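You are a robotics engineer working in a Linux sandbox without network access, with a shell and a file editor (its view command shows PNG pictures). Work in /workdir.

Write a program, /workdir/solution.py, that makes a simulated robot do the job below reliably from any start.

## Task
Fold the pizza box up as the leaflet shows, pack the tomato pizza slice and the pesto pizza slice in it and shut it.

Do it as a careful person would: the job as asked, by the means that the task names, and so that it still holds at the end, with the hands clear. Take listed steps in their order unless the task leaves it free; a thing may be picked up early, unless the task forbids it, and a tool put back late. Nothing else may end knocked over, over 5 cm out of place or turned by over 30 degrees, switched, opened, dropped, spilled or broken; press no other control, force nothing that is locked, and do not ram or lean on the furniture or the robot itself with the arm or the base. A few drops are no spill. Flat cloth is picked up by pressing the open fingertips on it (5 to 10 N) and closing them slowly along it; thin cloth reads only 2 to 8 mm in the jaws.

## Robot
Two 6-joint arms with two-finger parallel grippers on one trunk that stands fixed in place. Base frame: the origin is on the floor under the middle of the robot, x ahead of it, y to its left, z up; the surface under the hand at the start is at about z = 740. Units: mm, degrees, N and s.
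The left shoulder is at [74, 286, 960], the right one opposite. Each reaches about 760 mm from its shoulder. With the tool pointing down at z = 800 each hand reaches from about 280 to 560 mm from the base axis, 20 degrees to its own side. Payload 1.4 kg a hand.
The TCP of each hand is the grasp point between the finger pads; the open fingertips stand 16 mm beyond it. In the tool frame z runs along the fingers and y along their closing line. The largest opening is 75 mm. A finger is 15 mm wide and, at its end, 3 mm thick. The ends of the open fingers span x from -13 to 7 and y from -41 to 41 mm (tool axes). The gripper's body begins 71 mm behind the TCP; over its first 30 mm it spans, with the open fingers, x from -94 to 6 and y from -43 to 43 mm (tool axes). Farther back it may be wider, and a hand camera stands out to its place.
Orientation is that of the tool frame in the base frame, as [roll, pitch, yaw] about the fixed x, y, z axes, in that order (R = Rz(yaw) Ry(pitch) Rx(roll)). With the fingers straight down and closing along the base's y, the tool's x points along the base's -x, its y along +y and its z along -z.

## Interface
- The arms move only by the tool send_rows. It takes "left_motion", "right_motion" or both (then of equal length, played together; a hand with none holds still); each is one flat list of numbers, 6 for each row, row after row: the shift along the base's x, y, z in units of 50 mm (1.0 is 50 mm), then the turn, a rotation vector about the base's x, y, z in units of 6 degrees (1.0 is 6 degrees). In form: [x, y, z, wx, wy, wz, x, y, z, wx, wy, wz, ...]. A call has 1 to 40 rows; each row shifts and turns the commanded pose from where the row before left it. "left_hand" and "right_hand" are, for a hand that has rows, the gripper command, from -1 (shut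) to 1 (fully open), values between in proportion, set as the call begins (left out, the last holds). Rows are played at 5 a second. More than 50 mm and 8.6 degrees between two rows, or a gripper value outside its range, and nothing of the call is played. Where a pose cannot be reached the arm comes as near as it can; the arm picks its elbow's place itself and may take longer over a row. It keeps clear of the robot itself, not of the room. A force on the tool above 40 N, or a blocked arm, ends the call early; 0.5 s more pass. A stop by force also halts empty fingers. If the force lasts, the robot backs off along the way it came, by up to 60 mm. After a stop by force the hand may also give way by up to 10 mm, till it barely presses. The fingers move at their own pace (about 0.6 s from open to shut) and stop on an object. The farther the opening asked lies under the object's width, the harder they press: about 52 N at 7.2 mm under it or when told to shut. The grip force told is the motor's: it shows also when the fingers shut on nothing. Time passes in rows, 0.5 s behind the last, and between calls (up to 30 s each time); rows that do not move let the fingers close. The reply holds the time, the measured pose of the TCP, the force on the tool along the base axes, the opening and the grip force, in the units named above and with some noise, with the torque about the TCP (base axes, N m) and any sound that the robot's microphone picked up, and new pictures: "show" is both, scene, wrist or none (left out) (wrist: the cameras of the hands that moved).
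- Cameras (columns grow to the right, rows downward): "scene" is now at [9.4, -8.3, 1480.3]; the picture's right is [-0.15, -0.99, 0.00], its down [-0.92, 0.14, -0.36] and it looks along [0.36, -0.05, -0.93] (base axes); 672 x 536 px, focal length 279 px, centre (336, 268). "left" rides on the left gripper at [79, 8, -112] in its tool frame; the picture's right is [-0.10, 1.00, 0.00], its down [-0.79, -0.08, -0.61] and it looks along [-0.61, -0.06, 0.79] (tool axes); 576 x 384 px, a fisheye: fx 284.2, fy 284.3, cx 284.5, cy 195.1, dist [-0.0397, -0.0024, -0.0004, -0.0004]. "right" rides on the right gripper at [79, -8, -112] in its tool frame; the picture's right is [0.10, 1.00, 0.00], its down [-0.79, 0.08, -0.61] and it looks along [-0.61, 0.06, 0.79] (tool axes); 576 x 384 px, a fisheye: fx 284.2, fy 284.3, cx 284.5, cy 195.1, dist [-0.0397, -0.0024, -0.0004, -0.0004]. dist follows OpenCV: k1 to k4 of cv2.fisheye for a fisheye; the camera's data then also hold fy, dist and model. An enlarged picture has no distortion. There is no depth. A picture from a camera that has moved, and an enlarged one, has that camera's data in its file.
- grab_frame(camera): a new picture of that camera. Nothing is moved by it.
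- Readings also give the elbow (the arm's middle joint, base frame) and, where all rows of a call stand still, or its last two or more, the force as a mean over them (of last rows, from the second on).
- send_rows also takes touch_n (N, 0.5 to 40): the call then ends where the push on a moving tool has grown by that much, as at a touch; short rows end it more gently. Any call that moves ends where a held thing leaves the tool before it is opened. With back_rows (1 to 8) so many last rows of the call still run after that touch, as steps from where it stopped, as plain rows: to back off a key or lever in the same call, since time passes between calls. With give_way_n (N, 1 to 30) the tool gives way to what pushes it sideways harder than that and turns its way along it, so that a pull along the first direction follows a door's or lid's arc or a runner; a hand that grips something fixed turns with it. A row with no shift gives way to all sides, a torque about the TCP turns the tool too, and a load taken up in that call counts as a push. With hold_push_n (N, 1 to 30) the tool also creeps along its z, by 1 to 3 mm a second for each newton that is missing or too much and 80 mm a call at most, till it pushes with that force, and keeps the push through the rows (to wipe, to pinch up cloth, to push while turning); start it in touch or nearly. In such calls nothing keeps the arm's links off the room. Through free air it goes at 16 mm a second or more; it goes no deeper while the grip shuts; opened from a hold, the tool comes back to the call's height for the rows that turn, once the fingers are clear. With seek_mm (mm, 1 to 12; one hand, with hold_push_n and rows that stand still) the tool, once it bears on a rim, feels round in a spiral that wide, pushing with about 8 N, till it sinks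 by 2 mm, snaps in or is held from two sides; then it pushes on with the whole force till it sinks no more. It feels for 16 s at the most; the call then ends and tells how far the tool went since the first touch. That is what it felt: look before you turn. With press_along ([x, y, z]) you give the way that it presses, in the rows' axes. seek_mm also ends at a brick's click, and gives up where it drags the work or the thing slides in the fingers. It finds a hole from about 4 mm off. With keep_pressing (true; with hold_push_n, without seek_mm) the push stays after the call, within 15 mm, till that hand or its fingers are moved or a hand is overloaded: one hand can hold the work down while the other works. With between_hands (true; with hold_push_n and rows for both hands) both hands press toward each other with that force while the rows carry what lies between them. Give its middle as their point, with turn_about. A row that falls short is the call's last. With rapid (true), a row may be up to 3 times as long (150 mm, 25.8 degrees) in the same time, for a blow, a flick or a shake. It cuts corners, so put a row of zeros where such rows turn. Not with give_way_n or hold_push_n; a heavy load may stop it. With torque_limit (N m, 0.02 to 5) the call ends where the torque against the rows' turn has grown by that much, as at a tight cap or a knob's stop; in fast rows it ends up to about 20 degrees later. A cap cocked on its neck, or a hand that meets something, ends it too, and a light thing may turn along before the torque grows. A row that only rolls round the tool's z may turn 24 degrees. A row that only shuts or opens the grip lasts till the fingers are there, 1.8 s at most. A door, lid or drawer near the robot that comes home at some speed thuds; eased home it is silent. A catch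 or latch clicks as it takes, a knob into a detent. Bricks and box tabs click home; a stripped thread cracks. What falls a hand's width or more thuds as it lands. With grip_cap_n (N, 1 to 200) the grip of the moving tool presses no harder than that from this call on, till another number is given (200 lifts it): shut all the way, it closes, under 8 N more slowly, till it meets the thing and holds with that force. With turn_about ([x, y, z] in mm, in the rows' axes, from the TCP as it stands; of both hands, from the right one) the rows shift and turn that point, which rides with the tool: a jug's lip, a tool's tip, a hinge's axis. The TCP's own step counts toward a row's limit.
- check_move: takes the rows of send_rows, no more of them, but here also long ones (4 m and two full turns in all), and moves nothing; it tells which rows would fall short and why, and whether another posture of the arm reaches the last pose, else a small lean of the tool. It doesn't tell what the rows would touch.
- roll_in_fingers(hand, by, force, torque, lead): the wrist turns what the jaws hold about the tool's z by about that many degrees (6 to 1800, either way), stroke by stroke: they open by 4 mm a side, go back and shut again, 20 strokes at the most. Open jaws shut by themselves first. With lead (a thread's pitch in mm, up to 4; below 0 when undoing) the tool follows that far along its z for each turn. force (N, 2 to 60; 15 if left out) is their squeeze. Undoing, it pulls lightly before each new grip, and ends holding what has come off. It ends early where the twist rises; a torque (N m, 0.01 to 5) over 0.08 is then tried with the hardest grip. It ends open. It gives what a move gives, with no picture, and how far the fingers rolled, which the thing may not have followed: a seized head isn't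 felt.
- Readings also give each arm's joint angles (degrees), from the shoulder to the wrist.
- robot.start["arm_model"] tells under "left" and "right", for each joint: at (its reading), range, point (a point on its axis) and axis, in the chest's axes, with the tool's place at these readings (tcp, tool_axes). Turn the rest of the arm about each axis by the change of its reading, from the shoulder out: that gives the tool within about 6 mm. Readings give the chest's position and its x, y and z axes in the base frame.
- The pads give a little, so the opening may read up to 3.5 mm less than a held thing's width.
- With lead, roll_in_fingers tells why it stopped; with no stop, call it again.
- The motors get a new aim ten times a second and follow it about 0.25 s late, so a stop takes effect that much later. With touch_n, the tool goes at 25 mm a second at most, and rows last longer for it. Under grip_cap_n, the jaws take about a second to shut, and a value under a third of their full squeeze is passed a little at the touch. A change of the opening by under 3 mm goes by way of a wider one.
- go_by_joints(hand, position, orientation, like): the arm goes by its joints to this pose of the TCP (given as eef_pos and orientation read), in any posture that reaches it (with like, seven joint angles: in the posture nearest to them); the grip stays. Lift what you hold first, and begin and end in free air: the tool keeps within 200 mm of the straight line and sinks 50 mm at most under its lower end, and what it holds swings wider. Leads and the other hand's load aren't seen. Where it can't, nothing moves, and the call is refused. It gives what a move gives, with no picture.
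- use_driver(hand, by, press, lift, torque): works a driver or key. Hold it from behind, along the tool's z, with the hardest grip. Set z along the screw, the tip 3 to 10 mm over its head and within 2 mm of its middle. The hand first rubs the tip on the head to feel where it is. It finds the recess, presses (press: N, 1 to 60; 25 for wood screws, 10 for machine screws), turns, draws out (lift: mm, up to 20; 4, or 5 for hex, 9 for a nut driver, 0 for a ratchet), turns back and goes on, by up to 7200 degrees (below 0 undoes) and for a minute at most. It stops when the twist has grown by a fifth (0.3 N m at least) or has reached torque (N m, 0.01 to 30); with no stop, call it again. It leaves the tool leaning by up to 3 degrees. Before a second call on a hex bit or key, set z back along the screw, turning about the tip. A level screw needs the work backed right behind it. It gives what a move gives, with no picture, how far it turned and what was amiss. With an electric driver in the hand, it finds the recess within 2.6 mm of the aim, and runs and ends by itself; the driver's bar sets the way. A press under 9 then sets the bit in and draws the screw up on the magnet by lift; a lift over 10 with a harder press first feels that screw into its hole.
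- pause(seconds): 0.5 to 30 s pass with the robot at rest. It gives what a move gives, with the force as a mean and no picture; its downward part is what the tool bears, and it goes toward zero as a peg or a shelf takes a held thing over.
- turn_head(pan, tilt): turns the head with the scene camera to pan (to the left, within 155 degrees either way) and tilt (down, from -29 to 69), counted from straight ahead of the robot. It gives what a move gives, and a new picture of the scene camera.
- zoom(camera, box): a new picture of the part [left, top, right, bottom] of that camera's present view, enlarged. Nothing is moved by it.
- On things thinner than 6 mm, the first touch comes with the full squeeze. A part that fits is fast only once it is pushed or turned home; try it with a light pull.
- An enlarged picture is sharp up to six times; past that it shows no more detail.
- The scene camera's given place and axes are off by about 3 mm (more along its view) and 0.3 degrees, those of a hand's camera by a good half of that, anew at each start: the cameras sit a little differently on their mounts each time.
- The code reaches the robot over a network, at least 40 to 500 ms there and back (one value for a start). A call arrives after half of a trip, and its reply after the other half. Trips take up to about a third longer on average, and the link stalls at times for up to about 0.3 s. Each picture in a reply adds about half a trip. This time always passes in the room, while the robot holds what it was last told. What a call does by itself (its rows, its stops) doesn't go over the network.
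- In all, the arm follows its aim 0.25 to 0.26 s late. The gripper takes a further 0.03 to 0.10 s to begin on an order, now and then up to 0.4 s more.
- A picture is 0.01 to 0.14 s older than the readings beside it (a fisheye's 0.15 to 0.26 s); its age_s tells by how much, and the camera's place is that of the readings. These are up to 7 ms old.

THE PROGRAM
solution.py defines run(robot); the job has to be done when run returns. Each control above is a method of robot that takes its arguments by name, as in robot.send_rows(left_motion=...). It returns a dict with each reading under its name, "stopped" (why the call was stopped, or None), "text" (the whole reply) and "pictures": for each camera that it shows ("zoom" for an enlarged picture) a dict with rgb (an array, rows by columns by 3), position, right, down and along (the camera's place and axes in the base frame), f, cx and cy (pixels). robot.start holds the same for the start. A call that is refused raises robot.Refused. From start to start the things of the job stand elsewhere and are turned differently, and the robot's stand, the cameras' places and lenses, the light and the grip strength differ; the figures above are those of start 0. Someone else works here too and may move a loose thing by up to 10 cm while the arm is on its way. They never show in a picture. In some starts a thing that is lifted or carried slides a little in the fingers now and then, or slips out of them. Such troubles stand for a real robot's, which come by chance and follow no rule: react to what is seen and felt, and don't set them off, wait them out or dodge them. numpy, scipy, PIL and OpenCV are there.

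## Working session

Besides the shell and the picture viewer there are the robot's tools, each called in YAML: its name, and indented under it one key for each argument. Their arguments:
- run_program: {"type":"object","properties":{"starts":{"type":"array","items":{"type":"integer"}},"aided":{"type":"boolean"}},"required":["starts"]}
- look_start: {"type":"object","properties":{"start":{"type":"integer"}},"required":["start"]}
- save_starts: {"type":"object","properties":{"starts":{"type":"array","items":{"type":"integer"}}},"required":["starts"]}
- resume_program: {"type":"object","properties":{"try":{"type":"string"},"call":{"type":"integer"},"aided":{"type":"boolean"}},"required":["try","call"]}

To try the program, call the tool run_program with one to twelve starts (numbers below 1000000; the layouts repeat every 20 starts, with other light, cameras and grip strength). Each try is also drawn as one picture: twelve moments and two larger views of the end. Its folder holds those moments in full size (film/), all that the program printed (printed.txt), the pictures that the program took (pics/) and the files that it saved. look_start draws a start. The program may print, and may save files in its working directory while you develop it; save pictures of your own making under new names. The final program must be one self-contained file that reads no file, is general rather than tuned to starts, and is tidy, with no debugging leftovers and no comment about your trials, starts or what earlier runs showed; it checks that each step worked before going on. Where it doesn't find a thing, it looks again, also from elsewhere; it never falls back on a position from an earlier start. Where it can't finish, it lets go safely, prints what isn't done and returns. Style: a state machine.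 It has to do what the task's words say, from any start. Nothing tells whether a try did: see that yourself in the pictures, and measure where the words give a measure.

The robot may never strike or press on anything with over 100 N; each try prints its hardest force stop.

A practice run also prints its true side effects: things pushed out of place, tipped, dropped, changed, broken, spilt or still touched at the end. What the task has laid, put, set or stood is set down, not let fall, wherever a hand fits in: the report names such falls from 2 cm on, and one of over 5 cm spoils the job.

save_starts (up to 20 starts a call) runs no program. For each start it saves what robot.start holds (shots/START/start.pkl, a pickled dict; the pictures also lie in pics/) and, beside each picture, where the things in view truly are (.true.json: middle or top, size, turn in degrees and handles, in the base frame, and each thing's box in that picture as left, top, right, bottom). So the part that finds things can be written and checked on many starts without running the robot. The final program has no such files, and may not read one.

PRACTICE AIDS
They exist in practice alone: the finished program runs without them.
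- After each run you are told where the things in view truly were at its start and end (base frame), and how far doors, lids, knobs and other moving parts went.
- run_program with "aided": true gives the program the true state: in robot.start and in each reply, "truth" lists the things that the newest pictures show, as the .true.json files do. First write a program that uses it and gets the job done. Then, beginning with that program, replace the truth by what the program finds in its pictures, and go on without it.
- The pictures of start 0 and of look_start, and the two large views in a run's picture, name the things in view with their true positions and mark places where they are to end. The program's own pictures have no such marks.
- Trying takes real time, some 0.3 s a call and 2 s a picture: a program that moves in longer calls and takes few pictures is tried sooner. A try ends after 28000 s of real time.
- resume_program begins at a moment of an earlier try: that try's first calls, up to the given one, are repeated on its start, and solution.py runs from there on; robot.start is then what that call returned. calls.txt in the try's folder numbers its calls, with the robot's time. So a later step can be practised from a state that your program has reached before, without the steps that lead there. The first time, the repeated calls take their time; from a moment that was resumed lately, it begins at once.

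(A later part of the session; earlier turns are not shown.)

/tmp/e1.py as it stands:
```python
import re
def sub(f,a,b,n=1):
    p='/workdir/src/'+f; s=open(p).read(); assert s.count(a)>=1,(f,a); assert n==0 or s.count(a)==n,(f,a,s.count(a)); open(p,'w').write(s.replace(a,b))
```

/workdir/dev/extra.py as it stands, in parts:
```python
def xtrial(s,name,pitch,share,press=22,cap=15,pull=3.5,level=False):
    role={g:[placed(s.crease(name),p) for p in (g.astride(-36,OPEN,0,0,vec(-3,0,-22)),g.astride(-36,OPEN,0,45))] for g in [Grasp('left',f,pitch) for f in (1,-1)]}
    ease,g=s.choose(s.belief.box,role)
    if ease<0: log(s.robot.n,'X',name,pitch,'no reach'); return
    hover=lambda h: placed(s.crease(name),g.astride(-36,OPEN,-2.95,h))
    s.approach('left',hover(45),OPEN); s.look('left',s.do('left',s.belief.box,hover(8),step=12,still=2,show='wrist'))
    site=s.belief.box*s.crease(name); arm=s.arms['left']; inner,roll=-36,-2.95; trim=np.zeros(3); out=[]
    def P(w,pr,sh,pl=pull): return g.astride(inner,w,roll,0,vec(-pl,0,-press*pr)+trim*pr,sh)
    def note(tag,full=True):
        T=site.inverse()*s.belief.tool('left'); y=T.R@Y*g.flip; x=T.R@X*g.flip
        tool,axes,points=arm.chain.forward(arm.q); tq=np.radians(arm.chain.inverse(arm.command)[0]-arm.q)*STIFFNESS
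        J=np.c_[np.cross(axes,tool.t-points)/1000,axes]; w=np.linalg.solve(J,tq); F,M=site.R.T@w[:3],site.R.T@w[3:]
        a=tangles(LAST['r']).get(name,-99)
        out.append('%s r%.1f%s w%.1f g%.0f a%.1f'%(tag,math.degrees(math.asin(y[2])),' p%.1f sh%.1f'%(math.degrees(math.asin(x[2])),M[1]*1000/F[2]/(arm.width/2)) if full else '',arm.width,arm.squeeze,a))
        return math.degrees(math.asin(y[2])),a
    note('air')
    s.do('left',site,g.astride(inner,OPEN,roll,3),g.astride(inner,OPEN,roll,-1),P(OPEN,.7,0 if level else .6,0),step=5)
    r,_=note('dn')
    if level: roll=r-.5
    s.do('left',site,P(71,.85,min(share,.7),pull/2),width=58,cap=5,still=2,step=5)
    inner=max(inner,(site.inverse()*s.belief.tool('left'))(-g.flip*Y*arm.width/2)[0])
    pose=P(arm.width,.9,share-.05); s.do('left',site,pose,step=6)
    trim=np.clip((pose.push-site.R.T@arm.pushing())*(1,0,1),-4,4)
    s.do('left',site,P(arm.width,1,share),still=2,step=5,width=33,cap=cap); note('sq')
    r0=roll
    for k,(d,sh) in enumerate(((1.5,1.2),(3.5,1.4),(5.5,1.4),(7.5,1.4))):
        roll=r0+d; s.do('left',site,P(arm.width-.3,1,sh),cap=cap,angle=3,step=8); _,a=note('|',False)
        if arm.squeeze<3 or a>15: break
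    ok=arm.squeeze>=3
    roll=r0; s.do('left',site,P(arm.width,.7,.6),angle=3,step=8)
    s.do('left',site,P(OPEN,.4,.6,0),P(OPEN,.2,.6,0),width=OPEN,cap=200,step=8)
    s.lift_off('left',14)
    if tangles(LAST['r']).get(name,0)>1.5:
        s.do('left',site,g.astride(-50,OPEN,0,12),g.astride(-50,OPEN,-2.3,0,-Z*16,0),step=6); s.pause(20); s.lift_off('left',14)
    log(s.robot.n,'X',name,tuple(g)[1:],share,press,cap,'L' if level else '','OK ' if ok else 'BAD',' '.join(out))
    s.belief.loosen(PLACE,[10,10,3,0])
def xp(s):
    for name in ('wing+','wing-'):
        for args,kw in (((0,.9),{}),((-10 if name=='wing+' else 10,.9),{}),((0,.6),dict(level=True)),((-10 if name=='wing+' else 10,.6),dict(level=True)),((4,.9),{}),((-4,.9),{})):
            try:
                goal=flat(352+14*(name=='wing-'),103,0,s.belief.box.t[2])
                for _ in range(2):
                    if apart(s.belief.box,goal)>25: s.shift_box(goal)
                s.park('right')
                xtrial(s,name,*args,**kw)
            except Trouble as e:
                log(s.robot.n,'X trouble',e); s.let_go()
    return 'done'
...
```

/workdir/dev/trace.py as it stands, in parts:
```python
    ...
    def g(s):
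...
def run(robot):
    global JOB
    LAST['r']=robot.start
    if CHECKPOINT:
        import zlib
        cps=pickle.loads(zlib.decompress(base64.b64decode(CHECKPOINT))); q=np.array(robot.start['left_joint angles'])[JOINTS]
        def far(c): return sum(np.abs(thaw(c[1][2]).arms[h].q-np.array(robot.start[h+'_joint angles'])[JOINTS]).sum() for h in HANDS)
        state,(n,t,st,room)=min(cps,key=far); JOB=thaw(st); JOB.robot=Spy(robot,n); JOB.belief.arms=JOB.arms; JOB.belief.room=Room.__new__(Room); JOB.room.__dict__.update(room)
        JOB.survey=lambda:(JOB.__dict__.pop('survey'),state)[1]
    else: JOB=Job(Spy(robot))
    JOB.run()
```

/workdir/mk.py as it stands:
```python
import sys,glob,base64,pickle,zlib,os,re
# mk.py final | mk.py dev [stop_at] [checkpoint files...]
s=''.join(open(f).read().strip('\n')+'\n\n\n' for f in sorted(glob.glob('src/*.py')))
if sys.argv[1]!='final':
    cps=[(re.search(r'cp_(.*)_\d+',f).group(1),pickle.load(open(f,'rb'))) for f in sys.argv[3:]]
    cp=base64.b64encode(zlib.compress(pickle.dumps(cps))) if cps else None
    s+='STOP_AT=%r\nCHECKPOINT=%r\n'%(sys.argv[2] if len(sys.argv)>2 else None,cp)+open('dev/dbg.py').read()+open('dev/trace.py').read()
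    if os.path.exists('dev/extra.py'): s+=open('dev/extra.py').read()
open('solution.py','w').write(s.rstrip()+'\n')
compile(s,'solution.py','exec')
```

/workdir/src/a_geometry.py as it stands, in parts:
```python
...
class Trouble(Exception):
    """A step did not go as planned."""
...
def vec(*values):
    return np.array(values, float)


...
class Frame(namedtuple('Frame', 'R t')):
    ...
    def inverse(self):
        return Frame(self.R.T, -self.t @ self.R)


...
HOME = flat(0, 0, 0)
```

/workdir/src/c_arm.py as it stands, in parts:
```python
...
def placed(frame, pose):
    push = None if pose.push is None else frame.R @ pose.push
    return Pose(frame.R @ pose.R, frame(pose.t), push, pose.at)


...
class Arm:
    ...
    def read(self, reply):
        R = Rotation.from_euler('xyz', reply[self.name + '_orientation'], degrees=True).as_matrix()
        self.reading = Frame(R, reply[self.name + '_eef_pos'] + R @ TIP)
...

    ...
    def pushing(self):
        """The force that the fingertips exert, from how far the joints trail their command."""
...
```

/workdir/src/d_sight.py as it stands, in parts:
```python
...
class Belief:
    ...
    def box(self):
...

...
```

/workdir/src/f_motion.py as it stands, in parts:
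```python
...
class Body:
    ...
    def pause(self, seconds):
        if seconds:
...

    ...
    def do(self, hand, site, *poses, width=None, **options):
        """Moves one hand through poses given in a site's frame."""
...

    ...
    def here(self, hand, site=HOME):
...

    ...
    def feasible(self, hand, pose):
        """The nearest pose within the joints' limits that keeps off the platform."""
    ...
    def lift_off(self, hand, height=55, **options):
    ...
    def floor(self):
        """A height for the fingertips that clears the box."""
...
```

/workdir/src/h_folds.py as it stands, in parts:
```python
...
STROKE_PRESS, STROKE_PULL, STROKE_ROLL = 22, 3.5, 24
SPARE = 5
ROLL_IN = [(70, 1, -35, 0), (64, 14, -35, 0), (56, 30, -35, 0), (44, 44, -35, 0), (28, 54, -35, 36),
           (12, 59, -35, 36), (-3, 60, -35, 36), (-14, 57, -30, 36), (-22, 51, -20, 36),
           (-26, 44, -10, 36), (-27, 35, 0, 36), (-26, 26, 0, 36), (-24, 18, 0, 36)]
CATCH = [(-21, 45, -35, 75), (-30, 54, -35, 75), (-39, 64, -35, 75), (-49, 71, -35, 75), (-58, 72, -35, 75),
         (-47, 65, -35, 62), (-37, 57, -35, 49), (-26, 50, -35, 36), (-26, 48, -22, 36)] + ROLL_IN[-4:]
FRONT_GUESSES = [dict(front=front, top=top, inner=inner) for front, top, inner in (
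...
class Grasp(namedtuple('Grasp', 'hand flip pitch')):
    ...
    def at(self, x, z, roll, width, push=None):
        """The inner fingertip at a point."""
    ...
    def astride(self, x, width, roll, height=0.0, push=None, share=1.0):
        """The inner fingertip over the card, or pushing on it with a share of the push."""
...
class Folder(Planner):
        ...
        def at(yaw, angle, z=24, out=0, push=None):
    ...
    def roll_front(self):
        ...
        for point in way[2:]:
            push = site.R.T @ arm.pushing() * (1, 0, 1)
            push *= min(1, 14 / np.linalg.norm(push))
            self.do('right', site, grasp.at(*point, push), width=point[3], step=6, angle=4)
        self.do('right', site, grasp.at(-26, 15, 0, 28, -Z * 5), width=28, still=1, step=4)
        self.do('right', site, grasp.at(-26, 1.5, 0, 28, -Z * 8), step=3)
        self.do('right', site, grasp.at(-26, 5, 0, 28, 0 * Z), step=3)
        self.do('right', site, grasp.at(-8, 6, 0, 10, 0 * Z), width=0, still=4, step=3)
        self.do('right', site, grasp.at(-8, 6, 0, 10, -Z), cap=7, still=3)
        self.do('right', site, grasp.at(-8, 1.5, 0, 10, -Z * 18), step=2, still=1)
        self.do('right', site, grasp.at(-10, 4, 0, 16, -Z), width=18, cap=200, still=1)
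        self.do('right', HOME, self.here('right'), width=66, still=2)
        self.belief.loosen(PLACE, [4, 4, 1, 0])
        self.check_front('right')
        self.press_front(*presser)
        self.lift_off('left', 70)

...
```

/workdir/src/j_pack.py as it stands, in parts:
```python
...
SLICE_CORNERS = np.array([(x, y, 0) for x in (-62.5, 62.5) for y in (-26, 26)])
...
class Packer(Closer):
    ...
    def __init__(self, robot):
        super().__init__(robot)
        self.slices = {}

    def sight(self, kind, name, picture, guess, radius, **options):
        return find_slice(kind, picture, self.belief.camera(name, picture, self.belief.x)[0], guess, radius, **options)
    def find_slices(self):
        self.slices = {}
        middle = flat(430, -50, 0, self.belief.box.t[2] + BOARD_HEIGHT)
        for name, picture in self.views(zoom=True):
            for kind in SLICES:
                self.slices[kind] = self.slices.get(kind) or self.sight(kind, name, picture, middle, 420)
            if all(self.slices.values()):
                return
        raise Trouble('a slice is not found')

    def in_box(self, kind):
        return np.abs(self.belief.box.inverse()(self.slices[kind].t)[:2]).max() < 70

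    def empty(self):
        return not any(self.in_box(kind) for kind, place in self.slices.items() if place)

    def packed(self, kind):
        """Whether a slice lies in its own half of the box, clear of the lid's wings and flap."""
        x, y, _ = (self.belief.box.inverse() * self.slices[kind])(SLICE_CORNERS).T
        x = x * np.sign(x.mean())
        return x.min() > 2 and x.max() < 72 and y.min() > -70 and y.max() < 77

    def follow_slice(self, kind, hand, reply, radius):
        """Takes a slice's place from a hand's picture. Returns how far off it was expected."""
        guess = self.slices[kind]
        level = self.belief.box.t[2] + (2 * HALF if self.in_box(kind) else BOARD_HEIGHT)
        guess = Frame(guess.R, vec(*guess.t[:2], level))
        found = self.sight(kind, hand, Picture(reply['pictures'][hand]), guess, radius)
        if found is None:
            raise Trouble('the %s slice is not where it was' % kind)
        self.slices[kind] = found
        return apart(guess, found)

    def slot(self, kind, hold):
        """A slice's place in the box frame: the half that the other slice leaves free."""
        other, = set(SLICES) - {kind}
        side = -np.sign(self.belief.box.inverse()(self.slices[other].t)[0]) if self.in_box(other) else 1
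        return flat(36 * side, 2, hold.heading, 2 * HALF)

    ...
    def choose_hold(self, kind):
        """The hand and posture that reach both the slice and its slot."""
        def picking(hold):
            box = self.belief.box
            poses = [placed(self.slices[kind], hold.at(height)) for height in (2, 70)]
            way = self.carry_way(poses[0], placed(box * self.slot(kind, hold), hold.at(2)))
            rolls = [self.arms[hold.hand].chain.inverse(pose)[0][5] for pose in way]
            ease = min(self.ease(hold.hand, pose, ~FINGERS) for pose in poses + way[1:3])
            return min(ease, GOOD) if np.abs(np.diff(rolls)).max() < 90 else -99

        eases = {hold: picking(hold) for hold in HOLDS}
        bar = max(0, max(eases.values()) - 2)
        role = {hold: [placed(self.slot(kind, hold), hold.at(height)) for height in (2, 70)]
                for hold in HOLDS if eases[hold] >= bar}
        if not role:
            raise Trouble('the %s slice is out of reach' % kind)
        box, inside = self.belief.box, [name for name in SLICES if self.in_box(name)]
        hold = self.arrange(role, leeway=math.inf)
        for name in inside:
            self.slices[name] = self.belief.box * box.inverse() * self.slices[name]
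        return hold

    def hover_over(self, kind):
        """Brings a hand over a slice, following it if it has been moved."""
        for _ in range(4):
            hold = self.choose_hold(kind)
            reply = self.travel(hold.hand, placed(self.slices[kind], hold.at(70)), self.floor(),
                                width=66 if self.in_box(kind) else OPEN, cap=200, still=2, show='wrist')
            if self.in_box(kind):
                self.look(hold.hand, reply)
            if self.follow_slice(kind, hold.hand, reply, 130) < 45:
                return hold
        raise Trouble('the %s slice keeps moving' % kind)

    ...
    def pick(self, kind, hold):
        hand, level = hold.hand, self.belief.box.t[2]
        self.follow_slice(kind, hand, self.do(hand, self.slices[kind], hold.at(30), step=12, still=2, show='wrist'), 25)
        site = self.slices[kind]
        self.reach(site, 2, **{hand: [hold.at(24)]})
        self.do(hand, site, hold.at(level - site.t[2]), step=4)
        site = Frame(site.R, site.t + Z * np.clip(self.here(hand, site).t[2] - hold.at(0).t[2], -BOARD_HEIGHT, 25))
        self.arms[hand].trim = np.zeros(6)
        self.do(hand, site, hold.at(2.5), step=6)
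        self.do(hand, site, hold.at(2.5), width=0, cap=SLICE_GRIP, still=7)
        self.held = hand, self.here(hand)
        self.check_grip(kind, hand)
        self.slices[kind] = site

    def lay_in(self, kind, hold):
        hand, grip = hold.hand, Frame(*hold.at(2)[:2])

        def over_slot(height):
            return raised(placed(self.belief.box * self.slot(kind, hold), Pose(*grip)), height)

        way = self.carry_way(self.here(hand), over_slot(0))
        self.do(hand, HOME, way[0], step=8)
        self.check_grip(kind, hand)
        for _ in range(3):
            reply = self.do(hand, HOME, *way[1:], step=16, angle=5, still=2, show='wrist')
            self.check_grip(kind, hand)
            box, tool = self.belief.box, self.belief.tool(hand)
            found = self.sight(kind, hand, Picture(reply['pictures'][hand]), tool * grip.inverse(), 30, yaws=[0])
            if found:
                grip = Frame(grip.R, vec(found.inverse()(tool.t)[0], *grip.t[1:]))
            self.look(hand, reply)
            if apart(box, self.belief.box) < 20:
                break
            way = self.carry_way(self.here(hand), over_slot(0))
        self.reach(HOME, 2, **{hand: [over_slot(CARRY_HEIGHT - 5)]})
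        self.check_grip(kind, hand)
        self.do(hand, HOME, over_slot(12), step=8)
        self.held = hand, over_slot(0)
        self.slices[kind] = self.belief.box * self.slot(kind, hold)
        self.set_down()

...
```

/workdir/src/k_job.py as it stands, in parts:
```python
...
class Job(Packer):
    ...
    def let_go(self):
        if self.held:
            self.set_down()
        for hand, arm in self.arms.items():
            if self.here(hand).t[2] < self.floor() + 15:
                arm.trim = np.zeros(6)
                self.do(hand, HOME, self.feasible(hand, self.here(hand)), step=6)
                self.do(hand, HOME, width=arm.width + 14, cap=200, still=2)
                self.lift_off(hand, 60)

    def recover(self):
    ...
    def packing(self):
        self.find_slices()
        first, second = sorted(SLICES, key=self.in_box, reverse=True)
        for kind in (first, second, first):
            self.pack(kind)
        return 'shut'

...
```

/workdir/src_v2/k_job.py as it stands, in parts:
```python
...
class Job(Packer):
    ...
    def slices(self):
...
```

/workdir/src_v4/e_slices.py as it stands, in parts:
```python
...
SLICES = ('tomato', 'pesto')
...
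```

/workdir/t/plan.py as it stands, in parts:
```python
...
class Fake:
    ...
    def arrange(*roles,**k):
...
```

```bash
cd /workdir; cp -r src src_v5; cat > /tmp/p.py <<'E'
exec(open('/tmp/e1.py').read())
sub('h_folds.py',"""         (-47, 65, -35, 62), (-37, 57, -35, 49), (-26, 50, -35, 36), (-26, 48, -22, 36)] + ROLL_IN[-4:]""",
"""         (-47, 64, -35, 62), (-38, 55, -35, 49), (-29, 47, -35, 36), (-29, 40, -27, 33), (-29, 33, -17, 31),
         (-28, 27, -8, 30), (-27, 22, 0, 29), (-25, 18, 0, 29)]""")
sub('h_folds.py',"""        self.do('right', site, grasp.at(-8, 6, 0, 10, -Z), cap=7, still=3)
        self.do('right', site, grasp.at(-8, 1.5, 0, 10, -Z * 18), step=2, still=1)
        self.do('right', site, grasp.at(-10, 4, 0, 16, -Z), width=18, cap=200, still=1)
""","""        self.do('right', site, grasp.at(-8, 7, 0, 10, 0 * Z), width=WALL_GRIP, still=4)
        self.do('right', site, grasp.at(-8, 1.5, 0, 10, -Z * 18), step=2, still=1)
        self.do('right', site, grasp.at(-8, 1.5, 0, 10, -Z * 7), step=4)
        self.do('right', site, grasp.at(-10, 4, 0, 16, -Z), width=18, step=4, still=1)
""")
sub('h_folds.py',"SPARE = 5\n","SPARE, WALL_GRIP = 5, 7.8\n")
sub('k_job.py',"""        for hand, arm in self.arms.items():
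            if self.here(hand).t[2] < self.floor() + 15:
                arm.trim = np.zeros(6)
                self.do(hand, HOME, self.feasible(hand, self.here(hand)), step=6)
                self.do(hand, HOME, width=arm.width + 14, cap=200, still=2)
                self.lift_off(hand, 60)
""","""        for hand, arm in sorted(self.arms.items(), key=lambda item: -item[1].pushing()[2]):
            if self.here(hand).t[2] < self.floor() + 15:
                arm.trim = np.zeros(6)
                self.do(hand, HOME, self.feasible(hand, self.here(hand)), step=6)
                self.do(hand, HOME, width=arm.width + 14, cap=200, still=2)
                for height in (12, 48):
                    if arm.squeeze > 2 or self.pending == 'front_wall':
                        self.do(hand, HOME, width=max(66, arm.width + 14), still=2)
                    self.lift_off(hand, height)
""")
E
python3 /tmp/p.py; mv dev/extra.py dev/w1.py; ls runs/073_start14/cp_*; sed -n 1,400p src/d_sight.py
```

```text
runs/073_start14/cp_ears_138.pkl
runs/073_start14/cp_front_wall_191.pkl
runs/073_start14/cp_front_wall_283.pkl
runs/073_start14/cp_front_wall_317.pkl
runs/073_start14/cp_front_wall_351.pkl
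runs/073_start14/cp_front_wall_391.pkl
runs/073_start14/cp_front_wall_425.pkl
runs/073_start14/cp_front_wall_459.pkl
runs/073_start14/cp_side_walls_6.pkl
# --------------------------------------------------------------------------- seeing


class Picture:
    """A picture with its lens and the place that the readings give for its camera."""

    def __init__(self, data):
        self.data = data
        self.frame = Frame(np.array([data['right'], data['down'], data['along']]).T,
                           np.array(data['position']))
        self.rgb = cv2.GaussianBlur(data['rgb'].astype(np.float32), (0, 0), 0.8)
        self.size = vec(*self.rgb.shape[1::-1])
        self.focal = vec(data['f'], data.get('fy', data['f']))
        self.centre = vec(data['cx'], data['cy'])
        self.fisheye = data.get('model') == 'fisheye'

    def stretch(self, angle):
        return 1 + sum(k * angle ** (2 * i + 2) for i, k in enumerate(self.data['dist']))

    def project(self, points):
        """Pixels of points given in the camera's frame."""
        if not self.fisheye:
            return points[..., :2] / np.maximum(points[..., 2:], 1) * self.focal + self.centre
        radius = np.linalg.norm(points[..., :2], axis=-1, keepdims=True) + 1e-9
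        angle = np.arctan2(radius, points[..., 2:])
        return points[..., :2] / radius * angle * self.stretch(angle) * self.focal + self.centre

    def rays(self, pixels):
        flat_ = (pixels - self.centre) / self.focal
        if not self.fisheye:
            return unit(np.concatenate([flat_, np.ones_like(flat_[..., :1])], -1))
        radius = np.linalg.norm(flat_, axis=-1, keepdims=True) + 1e-9
        angle = radius
        for _ in range(4):
            angle = radius / self.stretch(angle)
        return np.concatenate([flat_ / radius * np.sin(angle), np.cos(angle)], -1)

    def shows(self, pixels, border=3):
        return ((pixels > border) & (pixels < self.size - 1 - border)).all(-1)

    def sample(self, pixels):
        """Colours at pixels; black outside the picture."""
        grid = pixels.reshape(len(pixels), -1, 2).astype(np.float32)
        colours = cv2.remap(self.rgb, grid, None, cv2.INTER_LINEAR, borderValue=0)
        return colours.reshape(pixels.shape[:-1] + (3,))


def image_normals(view, points, along, outward):
    """Pixels of edge points, and the unit normals of the edges there, pointing outward."""
    pixels = view(points)
    normals = unit((view(points + 0.3 * along) - pixels)[:, ::-1] * (1, -1))
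    side = np.sign(((view(points + 0.3 * outward) - pixels) * normals).sum(1))
    return pixels, normals * side[:, None]


def find_lens_shift(picture, tool, width):
    """How far a hand's camera sits from its given place, from the outline of the fingers."""
    rows = []
    for side in (-1, 1):
        for f in np.linspace(0.05, 1, 10):
            rows.append([(6, side * (width / 2 + 3 + 4.1 * f), -1 - 23 * f), (0, side * 0.18, -1), side * Y])
            rows.append([(-6 - 16 * f, side * (width / 2 + 0.2 - 0.45 * f), -1 - 23 * f), (-0.7, 0, -1), -side * Y])
        rows += [[(6, side * (width / 2 + y), -0.2), Y, Z] for y in (1.2, 1.5, 1.8)]
    points, along, outward = np.array(rows, float).transpose(1, 0, 2)
    to_camera = picture.frame.inverse() * tool
    shift = np.zeros(3)
    for reach in (12, 6, 3, 2):
        def view(p):
            return picture.project(to_camera(p - shift))
        pixels, normals = image_normals(view, points, along, outward)
        steps = np.arange(-reach - 1, reach + 1.1, 0.25)
        light = picture.sample(pixels[:, None] + normals[:, None] * steps[:, None]).mean(2)
        rise = (light[:, 8:] - light[:, :-8]) * (light[:, :-8] < 90)
        peak = rise.max(1)
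        near = np.abs(np.arange(rise.shape[1]) - rise.argmax(1)[:, None]) < 8
        mass = np.maximum(rise - 0.6 * peak[:, None], 0) * near
        offset = mass @ steps[4:-4] / (mass.sum(1) + 1e-9)
        slope = np.stack([((view(points - 0.1 * v) - pixels) * normals).sum(1) * 10 for v in np.eye(3)], 1)
        change = np.zeros(3)
        for i in range(5):
            weight = (peak > 10) / (1 + ((offset - slope @ change) / max(0.4, reach / 3 / (1 + i))) ** 2)
            change = np.linalg.solve(slope.T @ (slope * weight[:, None]) + 0.02 * np.eye(3),
                                     slope.T @ (weight * offset) - 0.02 * shift)
        shift = shift + change
    return shift


def chroma(colours):
    """Log ratios of red to green and of green to blue, which shade does not change."""
    return -np.diff(np.log(colours + 8), axis=-1)


def redness(colours):
    return chroma(colours[..., :2])[..., 0]


def table_chroma(picture):
    """The green of the table in a picture."""
    colours = picture.rgb[::4, ::4].reshape(-1, 3)
    red, green = chroma(colours[colours.max(1) > 70]).T
    chosen = (green - red > 0.12) & (red < 0.02) & (green > -0.05) & (green < 0.3)
    return vec(np.median(red[chosen]), np.median(green[chosen])) if chosen.sum() > 100 else vec(-0.1, 0.12)


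class Palette:
    """Tells card from table in one camera's pictures, by the ratio of red to green."""

    def __init__(self, picture):
        self.table = float(table_chroma(picture)[0])
        self.card = self.table + 0.3

    def learn(self, colours):
        """Takes the two hues from colours of which most are card or table."""
        hues = redness(colours[colours.max(-1) > 70])
        card, table = self.card, self.table
        for _ in range(4):
            parts = [hues[np.abs(hues - hue) < (card - table) / 2] for hue in (card, table)]
            if min(map(len, parts)) < 40:
                return
            card, table = map(np.median, parts)
        if card - table > 0.2:
            self.card, self.table = float(card), float(table)

    def level(self, colours):
        """1 for the card's hue, -1 for the table's."""
        return (2 * redness(colours) - self.card - self.table) / (self.card - self.table)

    def classes(self, colours):
        """1 for card, -1 for table, 0 for anything else."""
        level, lit = self.level(colours), colours.max(-1) > 50
        return lit * (((level > 0.35) & (level < 3)).astype(int) - ((level < -0.5) & (level > -2.2)))


class Fit(namedtuple('Fit', 'x P index agree judged')):
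    def good(self, share):
        return self.agree.sum() >= max(30, share * self.judged.sum())


FAR, NEAR = (36, 22, 12, 6, 3, 3), (14, 8, 4, 3)
PLACE, ANGLES = slice(0, 4), slice(4, 18)
OFFSETS = {'left': slice(18, 27), 'right': slice(27, 36), 'scene': slice(36, 42)}


class Belief:
    """Kalman estimate of the box's place, its crease angles and each camera's errors."""

    def __init__(self, arms, pictures):
        self.arms, self.room, self.finished = arms, None, set()
        self.x = np.r_[0, 0, 0, 740, np.zeros(38)]
        self.P = np.diag(np.r_[300, 300, 90, 1, [0.3] * 14, [0] * 18, [3] * 3, [0.3] * 3] ** 2)
        for hand, arm in arms.items():
            self.x[OFFSETS[hand]], self.P[OFFSETS[hand], OFFSETS[hand]] = arm.chain.usual_errors()
        self.palettes = {name: Palette(pictures[name]) for name in OFFSETS}

    @property
    def box(self):
        return flat(*self.x[PLACE])

    def angle(self, name):
        return self.x[4 + CREASES.index(name)]

    def doubt(self, name):
        k = 4 + CREASES.index(name)
        return math.sqrt(self.P[k, k])

    def expect(self, name, angle, doubt):
        """Forget what was known of a crease and start from a guess."""
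        k = 4 + CREASES.index(name)
        self.P[k], self.P[:, k] = 0, 0
        self.x[k], self.P[k, k] = angle, doubt ** 2

    def finish(self, name, angle=None):
        """Takes a crease to be folded for good."""
        self.expect(name, self.angle(name) if angle is None else angle, 1.5)
        self.finished.add(name)

    def loosen(self, part, doubts):
        self.P[part, part] += np.eye(part.stop - part.start) * np.square(doubts)

    def unsettle(self, names, doubt):
        self.loosen(ANGLES, [doubt * (name in names and name not in self.finished) for name in CREASES])

    def panel(self, name):
        return panel_frames(self.x[ANGLES])[NAMES.index(name)]

    def edges(self):
        """Points along the panels' edges, in the box frame."""
        R, t = (np.array(part)[PATTERN.owner] for part in zip(*panel_frames(self.x[ANGLES])))
        return np.einsum('nij,nj->ni', R, PATTERN.points) + t

    def chain(self, hand):
        return self.arms[hand].chain.corrected(self.x[OFFSETS[hand]])

    def tool(self, hand):
        return self.chain(hand).forward(self.arms[hand].links())[0]

    def camera(self, name, picture, x):
        """The camera's true frame, and its twist (turn, shift at the origin) per unit of error."""
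        errors = x[OFFSETS[name]]
        if name == 'scene':
            frame = Frame(turn_matrix(errors[3:]) @ picture.frame.R, picture.frame.t + errors[:3])
            turns = np.r_[np.zeros((3, 3)), np.radians(np.eye(3))]
            return frame, turns, np.r_[np.eye(3), np.cross(frame.t, turns[3:])]
        arm = self.arms[name]
        tool, axes, points = arm.chain.corrected(errors).forward(arm.links())
        mount = arm.reading.inverse() * picture.frame
        turns = np.r_[np.radians(axes), np.zeros((3, 3))]
        return tool * Frame(mount.R, mount.t + arm.lens_shift), turns, np.r_[np.cross(points, turns[:6]), np.eye(3)]

    def over_table(self, eye, rays):
        """Which rays end on the bare table."""
        ground = eye + rays * (self.x[3] - eye[2]) / np.minimum(rays[:, 2:], -1e-6)
        return self.room.bare(ground) if self.room else np.ones(len(rays), bool)

    def outline(self, name, picture, x):
        """The model's edge points that the camera sees, in the box frame, and what lies behind."""
        frames = panel_frames(x[ANGLES])
        to_camera = self.camera(name, picture, x)[0].inverse() * flat(*x[PLACE])
        eye = to_camera.inverse().t
        R, t = (np.array(part)[PATTERN.owner] for part in zip(*frames))
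        local = np.einsum('nji,nj->ni', R, eye - t) - PATTERN.points
        facing = (local * PATTERN.outward).sum(1) > 0
        own = PATTERN.points + Z * (HALF * np.sign(local[:, 2]) * np.where(facing, -1, 1))[:, None]
        points = np.einsum('nij,nj->ni', R, own) + t
        seen = to_camera(points)
        k = np.flatnonzero(picture.shows(picture.project(seen)) & (seen[:, 2] > 20))
        points, rays = points[k], points[k] - eye
        along, outward = (np.einsum('nij,nj->ni', R[k], v[k]) for v in (PATTERN.along, PATTERN.outward))
        aside = unit(np.cross(rays, along))
        aside *= np.sign((aside * outward).sum(1))[:, None]
        distance = np.linalg.norm(rays, axis=1)
        beside = [rays + d * aside for d in (-0.7, 1, 1 + 5 * distance[:, None] / picture.focal[0])]
        reach, _ = PATTERN.cast(frames, eye, np.concatenate(beside), np.tile(PATTERN.owner[k], 3))
        gap = (reach.reshape(3, -1) - 1) * distance
        keep = (gap[0] > -2) & (gap[1:].min(0) > 8)
        on_table = np.isinf(gap[1:]).all(0)
        keep &= on_table | np.isfinite(gap[1:]).all(0)
        return k[keep], own[k][keep], along[keep], aside[keep], facing[k][keep], on_table[keep]

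    def linearise(self, name, picture, x, index, own, normals):
        """Where edge points fall along their image normals, and its slope to the state."""
        frames, box = panel_frames(x[ANGLES]), flat(*x[PLACE])
        camera, turns, shifts = self.camera(name, picture, x)
        owner = PATTERN.owner[index]
        R, t = (np.array(part)[owner] for part in zip(*frames))
        points = box(np.einsum('nij,nj->ni', R, own) + t)
        to_camera = camera.inverse()

        def across(p):
            return (picture.project(to_camera(p)) * normals).sum(1)

        value = across(points)
        pull = np.stack([across(points + 0.1 * v) - value for v in np.eye(3)], 1) * 10
        moment = np.cross(points, pull)
        slope = np.zeros((len(points), len(x)))
        slope[:, [0, 1, 3]] = pull
        slope[:, 2] = np.radians(np.cross(points - box.t, pull)[:, 2])
        hinges = [(box * f, PANELS[c]) for f, c in zip(frames[1:], CREASES)]
        axes = np.radians([f.R @ p.axis for f, p in hinges])
        pivots = np.array([f(p.hinge) for f, p in hinges])
        slope[:, ANGLES] = (moment @ axes.T + pull @ np.cross(pivots, axes).T) * PATTERN.carries[owner]
        slope[:, OFFSETS[name]] = -(moment @ turns.T + pull @ shifts.T)
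        return value, slope, points

    def find_edges(self, name, picture, pixels, normals, reach):
        """Where card gives way to table along each normal: offset, found, and judgeable."""
        palette = self.palettes[name]
        steps = np.arange(-reach - 3, reach + 3.1, 0.5)
        colours = picture.sample(pixels[:, None] + normals[:, None] * steps[:, None])
        palette.learn(colours[:, [0, -1]])
        kind = palette.classes(colours)
        tint = colours[..., 0] - colours[..., 1] * math.exp((palette.card + palette.table) / 2)
        drop = tint[:, 4:-8] - tint[:, 8:-4]
        score = drop * ((kind[:, :-12] == 1) & (kind[:, 12:] == -1))
        best = np.clip((score / (1 + (steps[6:-6] / reach) ** 2)).argmax(1), 1, score.shape[1] - 2)
        before, peak, after = (drop[np.arange(len(best)), best + d] for d in (-1, 0, 1))
        fine = np.clip(0.5 * (before - after) / np.minimum(before - 2 * peak + after, -1e-6), -1, 1)
        found = score[np.arange(len(best)), best] > 4
        return steps[6:-6][best] + 0.5 * fine, found, (kind[:, 0] != 0) & (kind[:, -1] != 0)

    def fit(self, name, picture, start=None, reaches=FAR):
        """Best state for a picture: the state, its covariance, and which edge points agree."""
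        x = (self.x if start is None else start).copy()
        prior = np.linalg.inv(self.P)
        for reach in reaches:
            index, own, along, aside, facing, on_table = self.outline(name, picture, x)
            index, own, along, aside, facing = (v[on_table] for v in (index, own, along, aside, facing))
            if len(index) < 10:
                return Fit(self.x, self.P, index, np.zeros(len(index), bool), np.zeros(len(index), bool))
            box, to_camera = flat(*x[PLACE]), self.camera(name, picture, x)[0].inverse()
            points = self.linearise(name, picture, x, index, own, np.zeros(2))[2]
            pixels, normals = image_normals(lambda p: picture.project(to_camera(p)), points,
                                            along @ box.R.T, aside @ box.R.T)
            offset, found, judged = self.find_edges(name, picture, pixels, normals, reach)
            goal = (pixels * normals).sum(1) + offset
            for i in range(3):
                value, slope, _ = self.linearise(name, picture, x, index, own, normals)
                miss, spread = goal - value, max(0.7, reach / 4 / (1 + i / 2))
                weight = found * np.where(facing, 0.1, 0.3) / (spread * (1 + (miss / spread) ** 2)) ** 2
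                information = slope.T @ (slope * weight[:, None]) + prior
                x = x + np.linalg.solve(information, slope.T @ (weight * miss) - prior @ (x - self.x))
        agree = found & (np.abs(miss) < 1.5)
        eye = to_camera.inverse().t
        return Fit(x, np.linalg.inv(information), index, agree, judged & self.over_table(eye, points - eye) | agree)

    def search(self, name, picture, radius, turns):
        """The state with the box moved to where its silhouette best matches the picture."""
        cell, x = 2.5, self.x.copy()
        camera, box = self.camera(name, picture, x)[0], self.box

        def grid(half):
            steps = np.arange(-round(half / cell), round(half / cell) + 1) * cell
            return np.stack([*np.meshgrid(steps, steps + 70), np.full((len(steps),) * 2, HALF)], -1)

        seen = camera.inverse()(box(grid(300 + radius)))
        kind = self.palettes[name].classes(picture.sample(picture.project(seen))) * (seen[..., 2] > 20)
        kind, points, eye = kind.astype(np.float32), grid(300), box.inverse()(camera.t)
        which = PATTERN.cast(panel_frames(x[ANGLES]), eye, points.reshape(-1, 3) - eye)[1]
        shape = (which >= 0).reshape(points.shape[:2]).astype(np.float32)
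        band = np.ones((11, 11), np.uint8)
        template = 2 * shape - 0.8 * cv2.erode(shape, band) - cv2.dilate(shape, band)
        middle, best = (len(shape) - 1) / 2, (-np.inf,)
        for yaw in turns:
            spin = cv2.getRotationMatrix2D((middle, middle), -float(yaw), 1)
            turned = cv2.warpAffine(template, spin, template.shape)
            score = (3 * cv2.matchTemplate(kind, turned, cv2.TM_CCORR)
                     - cv2.matchTemplate(np.abs(kind), np.abs(turned), cv2.TM_CCORR))
            _, peak, _, where = cv2.minMaxLoc(score)
            best = max(best, (peak, yaw, where))
        moved = box * flat(*(np.array(best[2]) - (len(score) - 1) / 2) * cell, 0) * swing(70 * Y, Z, best[1])
        x[:3] = *moved.t[:2], x[2] + best[1]
        return x

    def mismatch(self, name, picture, x):
        """How many sampled pixels show card where the state has table, or the reverse."""
        pixels = np.stack(np.meshgrid(*(np.arange(2, size - 2, 4.0) for size in picture.size)), -1).reshape(-1, 2)
        kind = self.palettes[name].classes(picture.sample(pixels[None])[0])
        camera, box = self.camera(name, picture, x)[0], flat(*x[PLACE])
        rays = picture.rays(pixels) @ camera.R.T
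        used = (kind != 0) & self.over_table(camera.t, rays)
        which = PATTERN.cast(panel_frames(x[ANGLES]), box.inverse()(camera.t), rays[used] @ box.R)[1]
        return int(((which >= 0) != (kind[used] > 0)).sum())

    def decide(self, name, picture, guesses):
        """Starts from the one of several guesses at some creases that best matches a picture."""
        def misfit(guess):
            x = self.x.copy()
            x[[ANGLES.start + CREASES.index(crease) for crease in guess]] = list(guess.values())
            return self.mismatch(name, picture, x)

        for crease, angle in min(guesses, key=misfit).items():
            self.expect(crease, angle, 8)

    def settle(self, name, picture, fit):
        """Tries other angles for each crease that is in doubt, with the box left or moved to suit."""
        def misfit(x):
            return self.mismatch(name, picture, x)

        for k, crease in enumerate(CREASES, ANGLES.start):
            if self.doubt(crease) > 15:
                starts = [np.where(np.arange(len(fit.x)) == k, angle, fit.x) for angle in range(-30 * ('ear' in crease), 121, 10)]
                starts = [min(starts, key=misfit)] + [fit.x + fit.P[k] / fit.P[k, k] * change for change in (-25, 25)]
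                fit = min(fit, *(self.fit(name, picture, start, NEAR) for start in starts), key=lambda f: misfit(f.x))
        return fit

    def find(self, name, picture, middle):
        """Looks for the box all round a place, turned any way."""
        x, P = self.x.copy(), self.P.copy()
        self.x[:3] = middle
        self.x = self.search(name, picture, 260, range(-180, 180, 4))
        self.P[:3], self.P[:, :3] = 0, 0
        self.loosen(PLACE, [10, 10, 4, 0])
        fit = self.update(name, picture)
        if fit is None:
            self.x, self.P = x, P
        return fit

    def update(self, name, picture, share=0.65):
        """Takes in a picture. Returns the fit, or None if less than a share of the box's outline is found in it."""
        bent = [crease for crease in CREASES if abs(self.angle(crease)) > 3 and name != 'scene']
        self.unsettle(bent, 1.5)
        known = self.P.copy()
        fit = self.settle(name, picture, self.fit(name, picture))
        if not fit.good(0.88):
            self.unsettle(bent, 10)
            self.loosen(OFFSETS[name], 0.5)
            self.loosen(PLACE, [3, 3, 1, 0])
            fit = max(fit, self.fit(name, picture), key=lambda f: f.agree.sum() - 8 * (f is not fit))
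        if not fit.good(share):
            start = self.search(name, picture, 130, range(-36, 37, 3))
            fit = self.fit(name, picture, start, NEAR)
            if not fit.good(share) or (fit.x - self.x) @ np.linalg.solve(self.P, fit.x - self.x) > 30:
                self.loosen(PLACE, [60, 60, 20, 0])
                fit = self.fit(name, picture, start, NEAR)
            fit = self.settle(name, picture, fit)
        self.P = known
        if not fit.good(share):
            return None
        self.x, self.P = fit.x, fit.P
        return fit
```

```bash
cd /workdir; cat > /tmp/p.py <<'E'
exec(open('/tmp/e1.py').read())
f='j_pack.py'
sub(f,'''        self.slices = {}

    def sight(''','''        self.slices, self.boxed = {}, set()

    def note_slice(self, kind, place):
        """Keeps a slice's place: in the box frame if it is in the box, with which it then moves."""
        inside = self.belief.box.inverse() * place
        self.boxed = self.boxed | {kind} if np.abs(inside.t[:2]).max() < 70 else self.boxed - {kind}
        self.slices[kind] = inside if kind in self.boxed else place

    def place(self, kind):
        return self.belief.box * self.slices[kind] if kind in self.boxed else self.slices[kind]

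    def sight(''')
sub(f,'''            for kind in SLICES:
                self.slices[kind] = self.slices.get(kind) or self.sight(kind, name, picture, middle, 420)
            if all(self.slices.values()):
                return
''','''            for kind in set(SLICES) - set(self.slices):
                found = self.sight(kind, name, picture, middle, 420)
                if found:
                    self.note_slice(kind, found)
            if len(self.slices) == len(SLICES):
                return
''')
sub(f,'''    def in_box(self, kind):
        return np.abs(self.belief.box.inverse()(self.slices[kind].t)[:2]).max() < 70

    def empty(self):
        return not any(self.in_box(kind) for kind, place in self.slices.items() if place)
''','''    def empty(self):
        return not self.boxed
''')
sub(f,"(self.belief.box.inverse() * self.slices[kind])(SLICE_CORNERS).T","(self.belief.box.inverse() * self.place(kind))(SLICE_CORNERS).T")
sub(f,"        guess = self.slices[kind]\n","        guess = self.place(kind)\n")
sub(f,"        self.slices[kind] = found\n","        self.note_slice(kind, found)\n")
sub(f,'''the half that the other slice leaves free."""''','''the half away from the other slice."""''')
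sub(f,"        side = -np.sign(self.belief.box.inverse()(self.slices[other].t)[0]) if self.in_box(other) else 1\n","        side = -1 if self.belief.box.inverse()(self.place(other).t)[0] > 0 else 1\n")
sub(f,"[placed(self.slices[kind], hold.at(height)) for height in (2, 70)]","[placed(self.place(kind), hold.at(height)) for height in (2, 70)]")
sub(f,'''        box, inside = self.belief.box, [name for name in SLICES if self.in_box(name)]
        hold = self.arrange(role, leeway=math.inf)
        for name in inside:
            self.slices[name] = self.belief.box * box.inverse() * self.slices[name]
        return hold
''','''        return self.arrange(role, leeway=math.inf)
''')
sub(f,"placed(self.slices[kind], hold.at(70))","placed(self.place(kind), hold.at(70))")
sub(f,"self.do(hand, self.slices[kind], hold.at(30), step=12, still=2, show='wrist'), 25)\n        site = self.slices[kind]","self.do(hand, self.place(kind), hold.at(30), step=12, still=2, show='wrist'), 25)\n        site = self.place(kind)")
sub(f,"        self.slices[kind] = site\n","")
sub(f,"""        self.held = hand, over_slot(0)
        self.slices[kind] = self.belief.box * self.slot(kind, hold)
""","""        if self.here(hand).t[2] > over_slot(19).t[2] and self.arms[hand].pushing()[2] < -3:
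            raise Trouble('the place for the %s slice is not free' % kind)
        self.held = hand, over_slot(0)
        self.note_slice(kind, self.belief.box * self.slot(kind, hold))
""")
sub(f,"self.in_box(kind)","kind in self.boxed",0)
sub('k_job.py',"sorted(SLICES, key=self.in_box, reverse=True)","sorted(SLICES, key=lambda kind: kind not in self.boxed)")
E
python3 /tmp/p.py; grep -n "in_box\|self.slices" src/*.py dev/trace.py; python3 mk.py dev - ; cd t; python3 smoke.py 6
```

```text
src/j_pack.py:24:        self.slices, self.boxed = {}, set()
src/j_pack.py:30:        self.slices[kind] = inside if kind in self.boxed else place
src/j_pack.py:33:        return self.belief.box * self.slices[kind] if kind in self.boxed else self.slices[kind]
src/j_pack.py:39:        self.slices = {}
src/j_pack.py:42:            for kind in set(SLICES) - set(self.slices):
src/j_pack.py:46:            if len(self.slices) == len(SLICES):
3:survey 6:calibrate 132:side_walls 172:ears 250:front_wall 412:lid_edges 426:back_wall 466:packing 496:shut 
start 6 calls 496 8s
```

```bash
cd /workdir; sed -i "s/^    if CHECKPOINT:/    if CHECKPOINT and robot.start['time_s']>5:/; s/JOB.belief.arms=JOB.arms; JOB.belief.room/JOB.__dict__.setdefault('boxed',set()); JOB.belief.arms=JOB.arms; JOB.belief.room/" dev/trace.py
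python3 - <<'E'
s=open('dev/w1.py').read()
a=s.index("    r0=roll\n"); b=s.index("    ok=arm.squeeze>=3")
s=s[:a]+'''    r0=roll; share2=1.4
    for k,d in enumerate((4,6,8,10,11.5)):
        roll=r0+d
        if k==1 and mode in 'BCE':
            if mode=='C': press=27
            if mode=='E': pull=7
            cap={'B':22,'C':21,'E':20}[mode]
            s.do('left',site,g.astride(inner,arm.width,r0+4,0,vec(-pull,0,-press)+trim,1.4),cap=cap,still=1); note('T',False)
        s.do('left',site,P(arm.width-.3,1,1.4,pull),cap=cap,angle=3,step=8); _,a=note('|',False)
        if arm.squeeze<3 or a>17: break
        if mode=='A' and k in(1,2): s.pause(15); note('P',False)
'''+s[b:]
s=s.replace("def xtrial(s,name,pitch,share,press=22,cap=15,pull=3.5,level=False):","def xtrial(s,name,mode,pitch=0,share=.9,press=22,cap=15,pull=3.5,level=False):")
s=s.replace("share,press,cap,'L' if level else ''","mode")
s=s.replace("    note('air')\n","").replace("    r,_=note('dn')\n","").replace("note('sq')","note('sq',False)")
a=s.index("        for args,kw in"); b=s.index("            try:")
s=s[:a]+"        for mode in ('BCEA' if name=='wing+' else 'AECB'):\n"+s[b:]
s=s.replace("xtrial(s,name,*args,**kw)","xtrial(s,name,mode)").replace("352+14*(name=='wing-')","345+21*(name=='wing-')").replace("goal)>25","goal)>30")
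open('dev/extra.py','w').write(s)
E
python3 mk.py dev lid_edges runs/073_start14/cp_front_wall_283.pkl && cd t && python3 smoke.py 6
```

```text
3:survey 6:calibrate 
start 6 calls 87 3s
```

resume_program:
  try: "073_start14"
  call: 283
  aided: true

```text
start 14: the program ran to its end; ended at 1015 s after 45 calls; force stops 1, the hardest at 40 N; side effects: none; picture: runs/075_start14/film.png
truly, at the start (base frame, mm): pizza box middle [363.0, 202.0, 741.0], turned -16.0 degrees; tomato pizza slice middle [617.0, -100.0, 763.0], turned 61.0 degrees; pizza box inside top [363.0, 203.0, 743.0], turned -16.0 degrees; pesto pizza slice middle [532.0, -48.0, 763.0], turned 54.0 degrees; slim beaker middle [500.0, -640.0, 796.0], turned -90.0 degrees; pizza box left side middle [266.0, 229.0, 741.0], turned to 0.0 degrees (shut 90.0, open 0.0); pizza box left front ear middle [238.0, 127.0, 741.0], turned to 0.0 degrees (shut 90.0, open 0.0); pizza box front wall middle [334.0, 100.0, 741.0], turned to -0.0 degrees (shut 90.0, open 0.0); pizza box wall top middle [328.0, 79.0, 741.0], turned to 0.0 degrees (shut 90.0, open 0.0); beaker ring middle [357.0, -689.0, 748.0], turned -82.0 degrees; pizza box inner wall middle [322.0, 59.0, 741.0], turned to 0.0 degrees (shut 90.0, open 0.0); pizza box left back ear middle [295.0, 330.0, 741.0], turned to 0.0 degrees (shut 90.0, open 0.0); pizza box back wall middle [392.0, 303.0, 741.0], turned to -0.0 degrees (shut 90.0, open 0.0); pizza box right side middle [459.0, 174.0, 741.0], turned to 0.0 degrees (shut 90.0, open 0.0); pizza box right front ear middle [430.0, 72.0, 741.0], turned to 0.0 degrees (shut 90.0, open 0.0); pizza box right back ear middle [487.0, 275.0, 741.0], turned to 0.0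 degrees (shut 90.0, open 0.0)
truly, at the end (base frame, mm): pizza box middle [363.0, 121.0, 741.0], turned -6.0 degrees; tomato pizza slice middle [617.0, -100.0, 763.0], turned 61.0 degrees; pizza box inside top [363.0, 122.0, 743.0], turned -6.0 degrees; pesto pizza slice middle [532.0, -48.0, 763.0], turned 54.0 degrees; pizza box inner wall middle [354.0, 26.0, 787.0], turned to 66.9 degrees (shut 90.0, open 0.0); pizza box wall top middle [352.0, 11.0, 774.0], turned to 30.7 degrees (shut 90.0, open 0.0); pizza box front wall middle [353.0, 23.0, 756.0], turned to 51.8 degrees (shut 90.0, open 0.0); pizza box left front ear middle [296.0, 43.0, 761.0], turned to 88.0 degrees (shut 90.0, open 0.0); pizza box right front ear middle [414.0, 31.0, 760.0], turned to 86.8 degrees (shut 90.0, open 0.0); pizza box right back ear middle [432.0, 198.0, 760.0], turned to 88.5 degrees (shut 90.0, open 0.0); pizza box right side middle [444.0, 113.0, 760.0], turned to 88.5 degrees (shut 90.0, open 0.0); pizza box left back ear middle [311.0, 212.0, 760.0], turned to 84.2 degrees (shut 90.0, open 0.0); pizza box left side middle [281.0, 129.0, 760.0], turned to 88.1 degrees (shut 90.0, open 0.0); pizza box back wall middle [373.0, 225.0, 742.0], turned to 0.1 degrees (shut 90.0, open 0.0); pizza box lid middle [383.0, 325.0, 742.0], turned to -0.1 degrees (shut 90.0, open 0.0); pizza box right lid wing middle [474.0, 319.0, 742.0], turned to 0.2 degrees (shut 90.0, open 0.0)
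truly, parts that move: pizza box left side turns from 90 (shut) to 0 (open) degrees: 0 at the start, 0 to 147.1 on the way, 88.1 at the end; pizza box left front ear turns from 90 (shut) to 0 (open) degrees: 0 at the start, -31.7 to 150 on the way, 88 at the end; pizza box front wall turns from 90 (shut) to 0 (open) degrees: -0 at the start, -0 to 90.7 on the way, 51.8 at the end; pizza box wall top turns from 90 (shut) to 0 (open) degrees: 0 at the start, 0 to 98.3 on the way, 30.7 at the end; pizza box inner wall turns from 90 (shut) to 0 (open) degrees: 0 at the start, -1.5 to 115.2 on the way, 66.9 at the end; pizza box left back ear turns from 90 (shut) to 0 (open) degrees: 0 at the start, -31.7 to 142 on the way, 84.2 at the end; pizza box back wall turns from 90 (shut) to 0 (open) degrees: -0 at the start, -1 to 0.7 on the way, 0.1 at the end; pizza box right side turns from 90 (shut) to 0 (open) degrees: 0 at the start, 0 to 147.9 on the way, 88.5 at the end
front_wall: the front wall has not stayed rolled in
survey: it found no way there; nothing moved
survey: it found no way there; nothing moved
survey: it found no way there; nothing moved
survey: it found no way there; nothing moved
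survey: it found no way there; nothing moved
survey: it found no way there; nothing moved
Not done: the front wall is not rolled in with its tabs home; the wings and the flap of the lid are not folded; the back wall is not up; the slices are not both packed; the lid is not shut.
```

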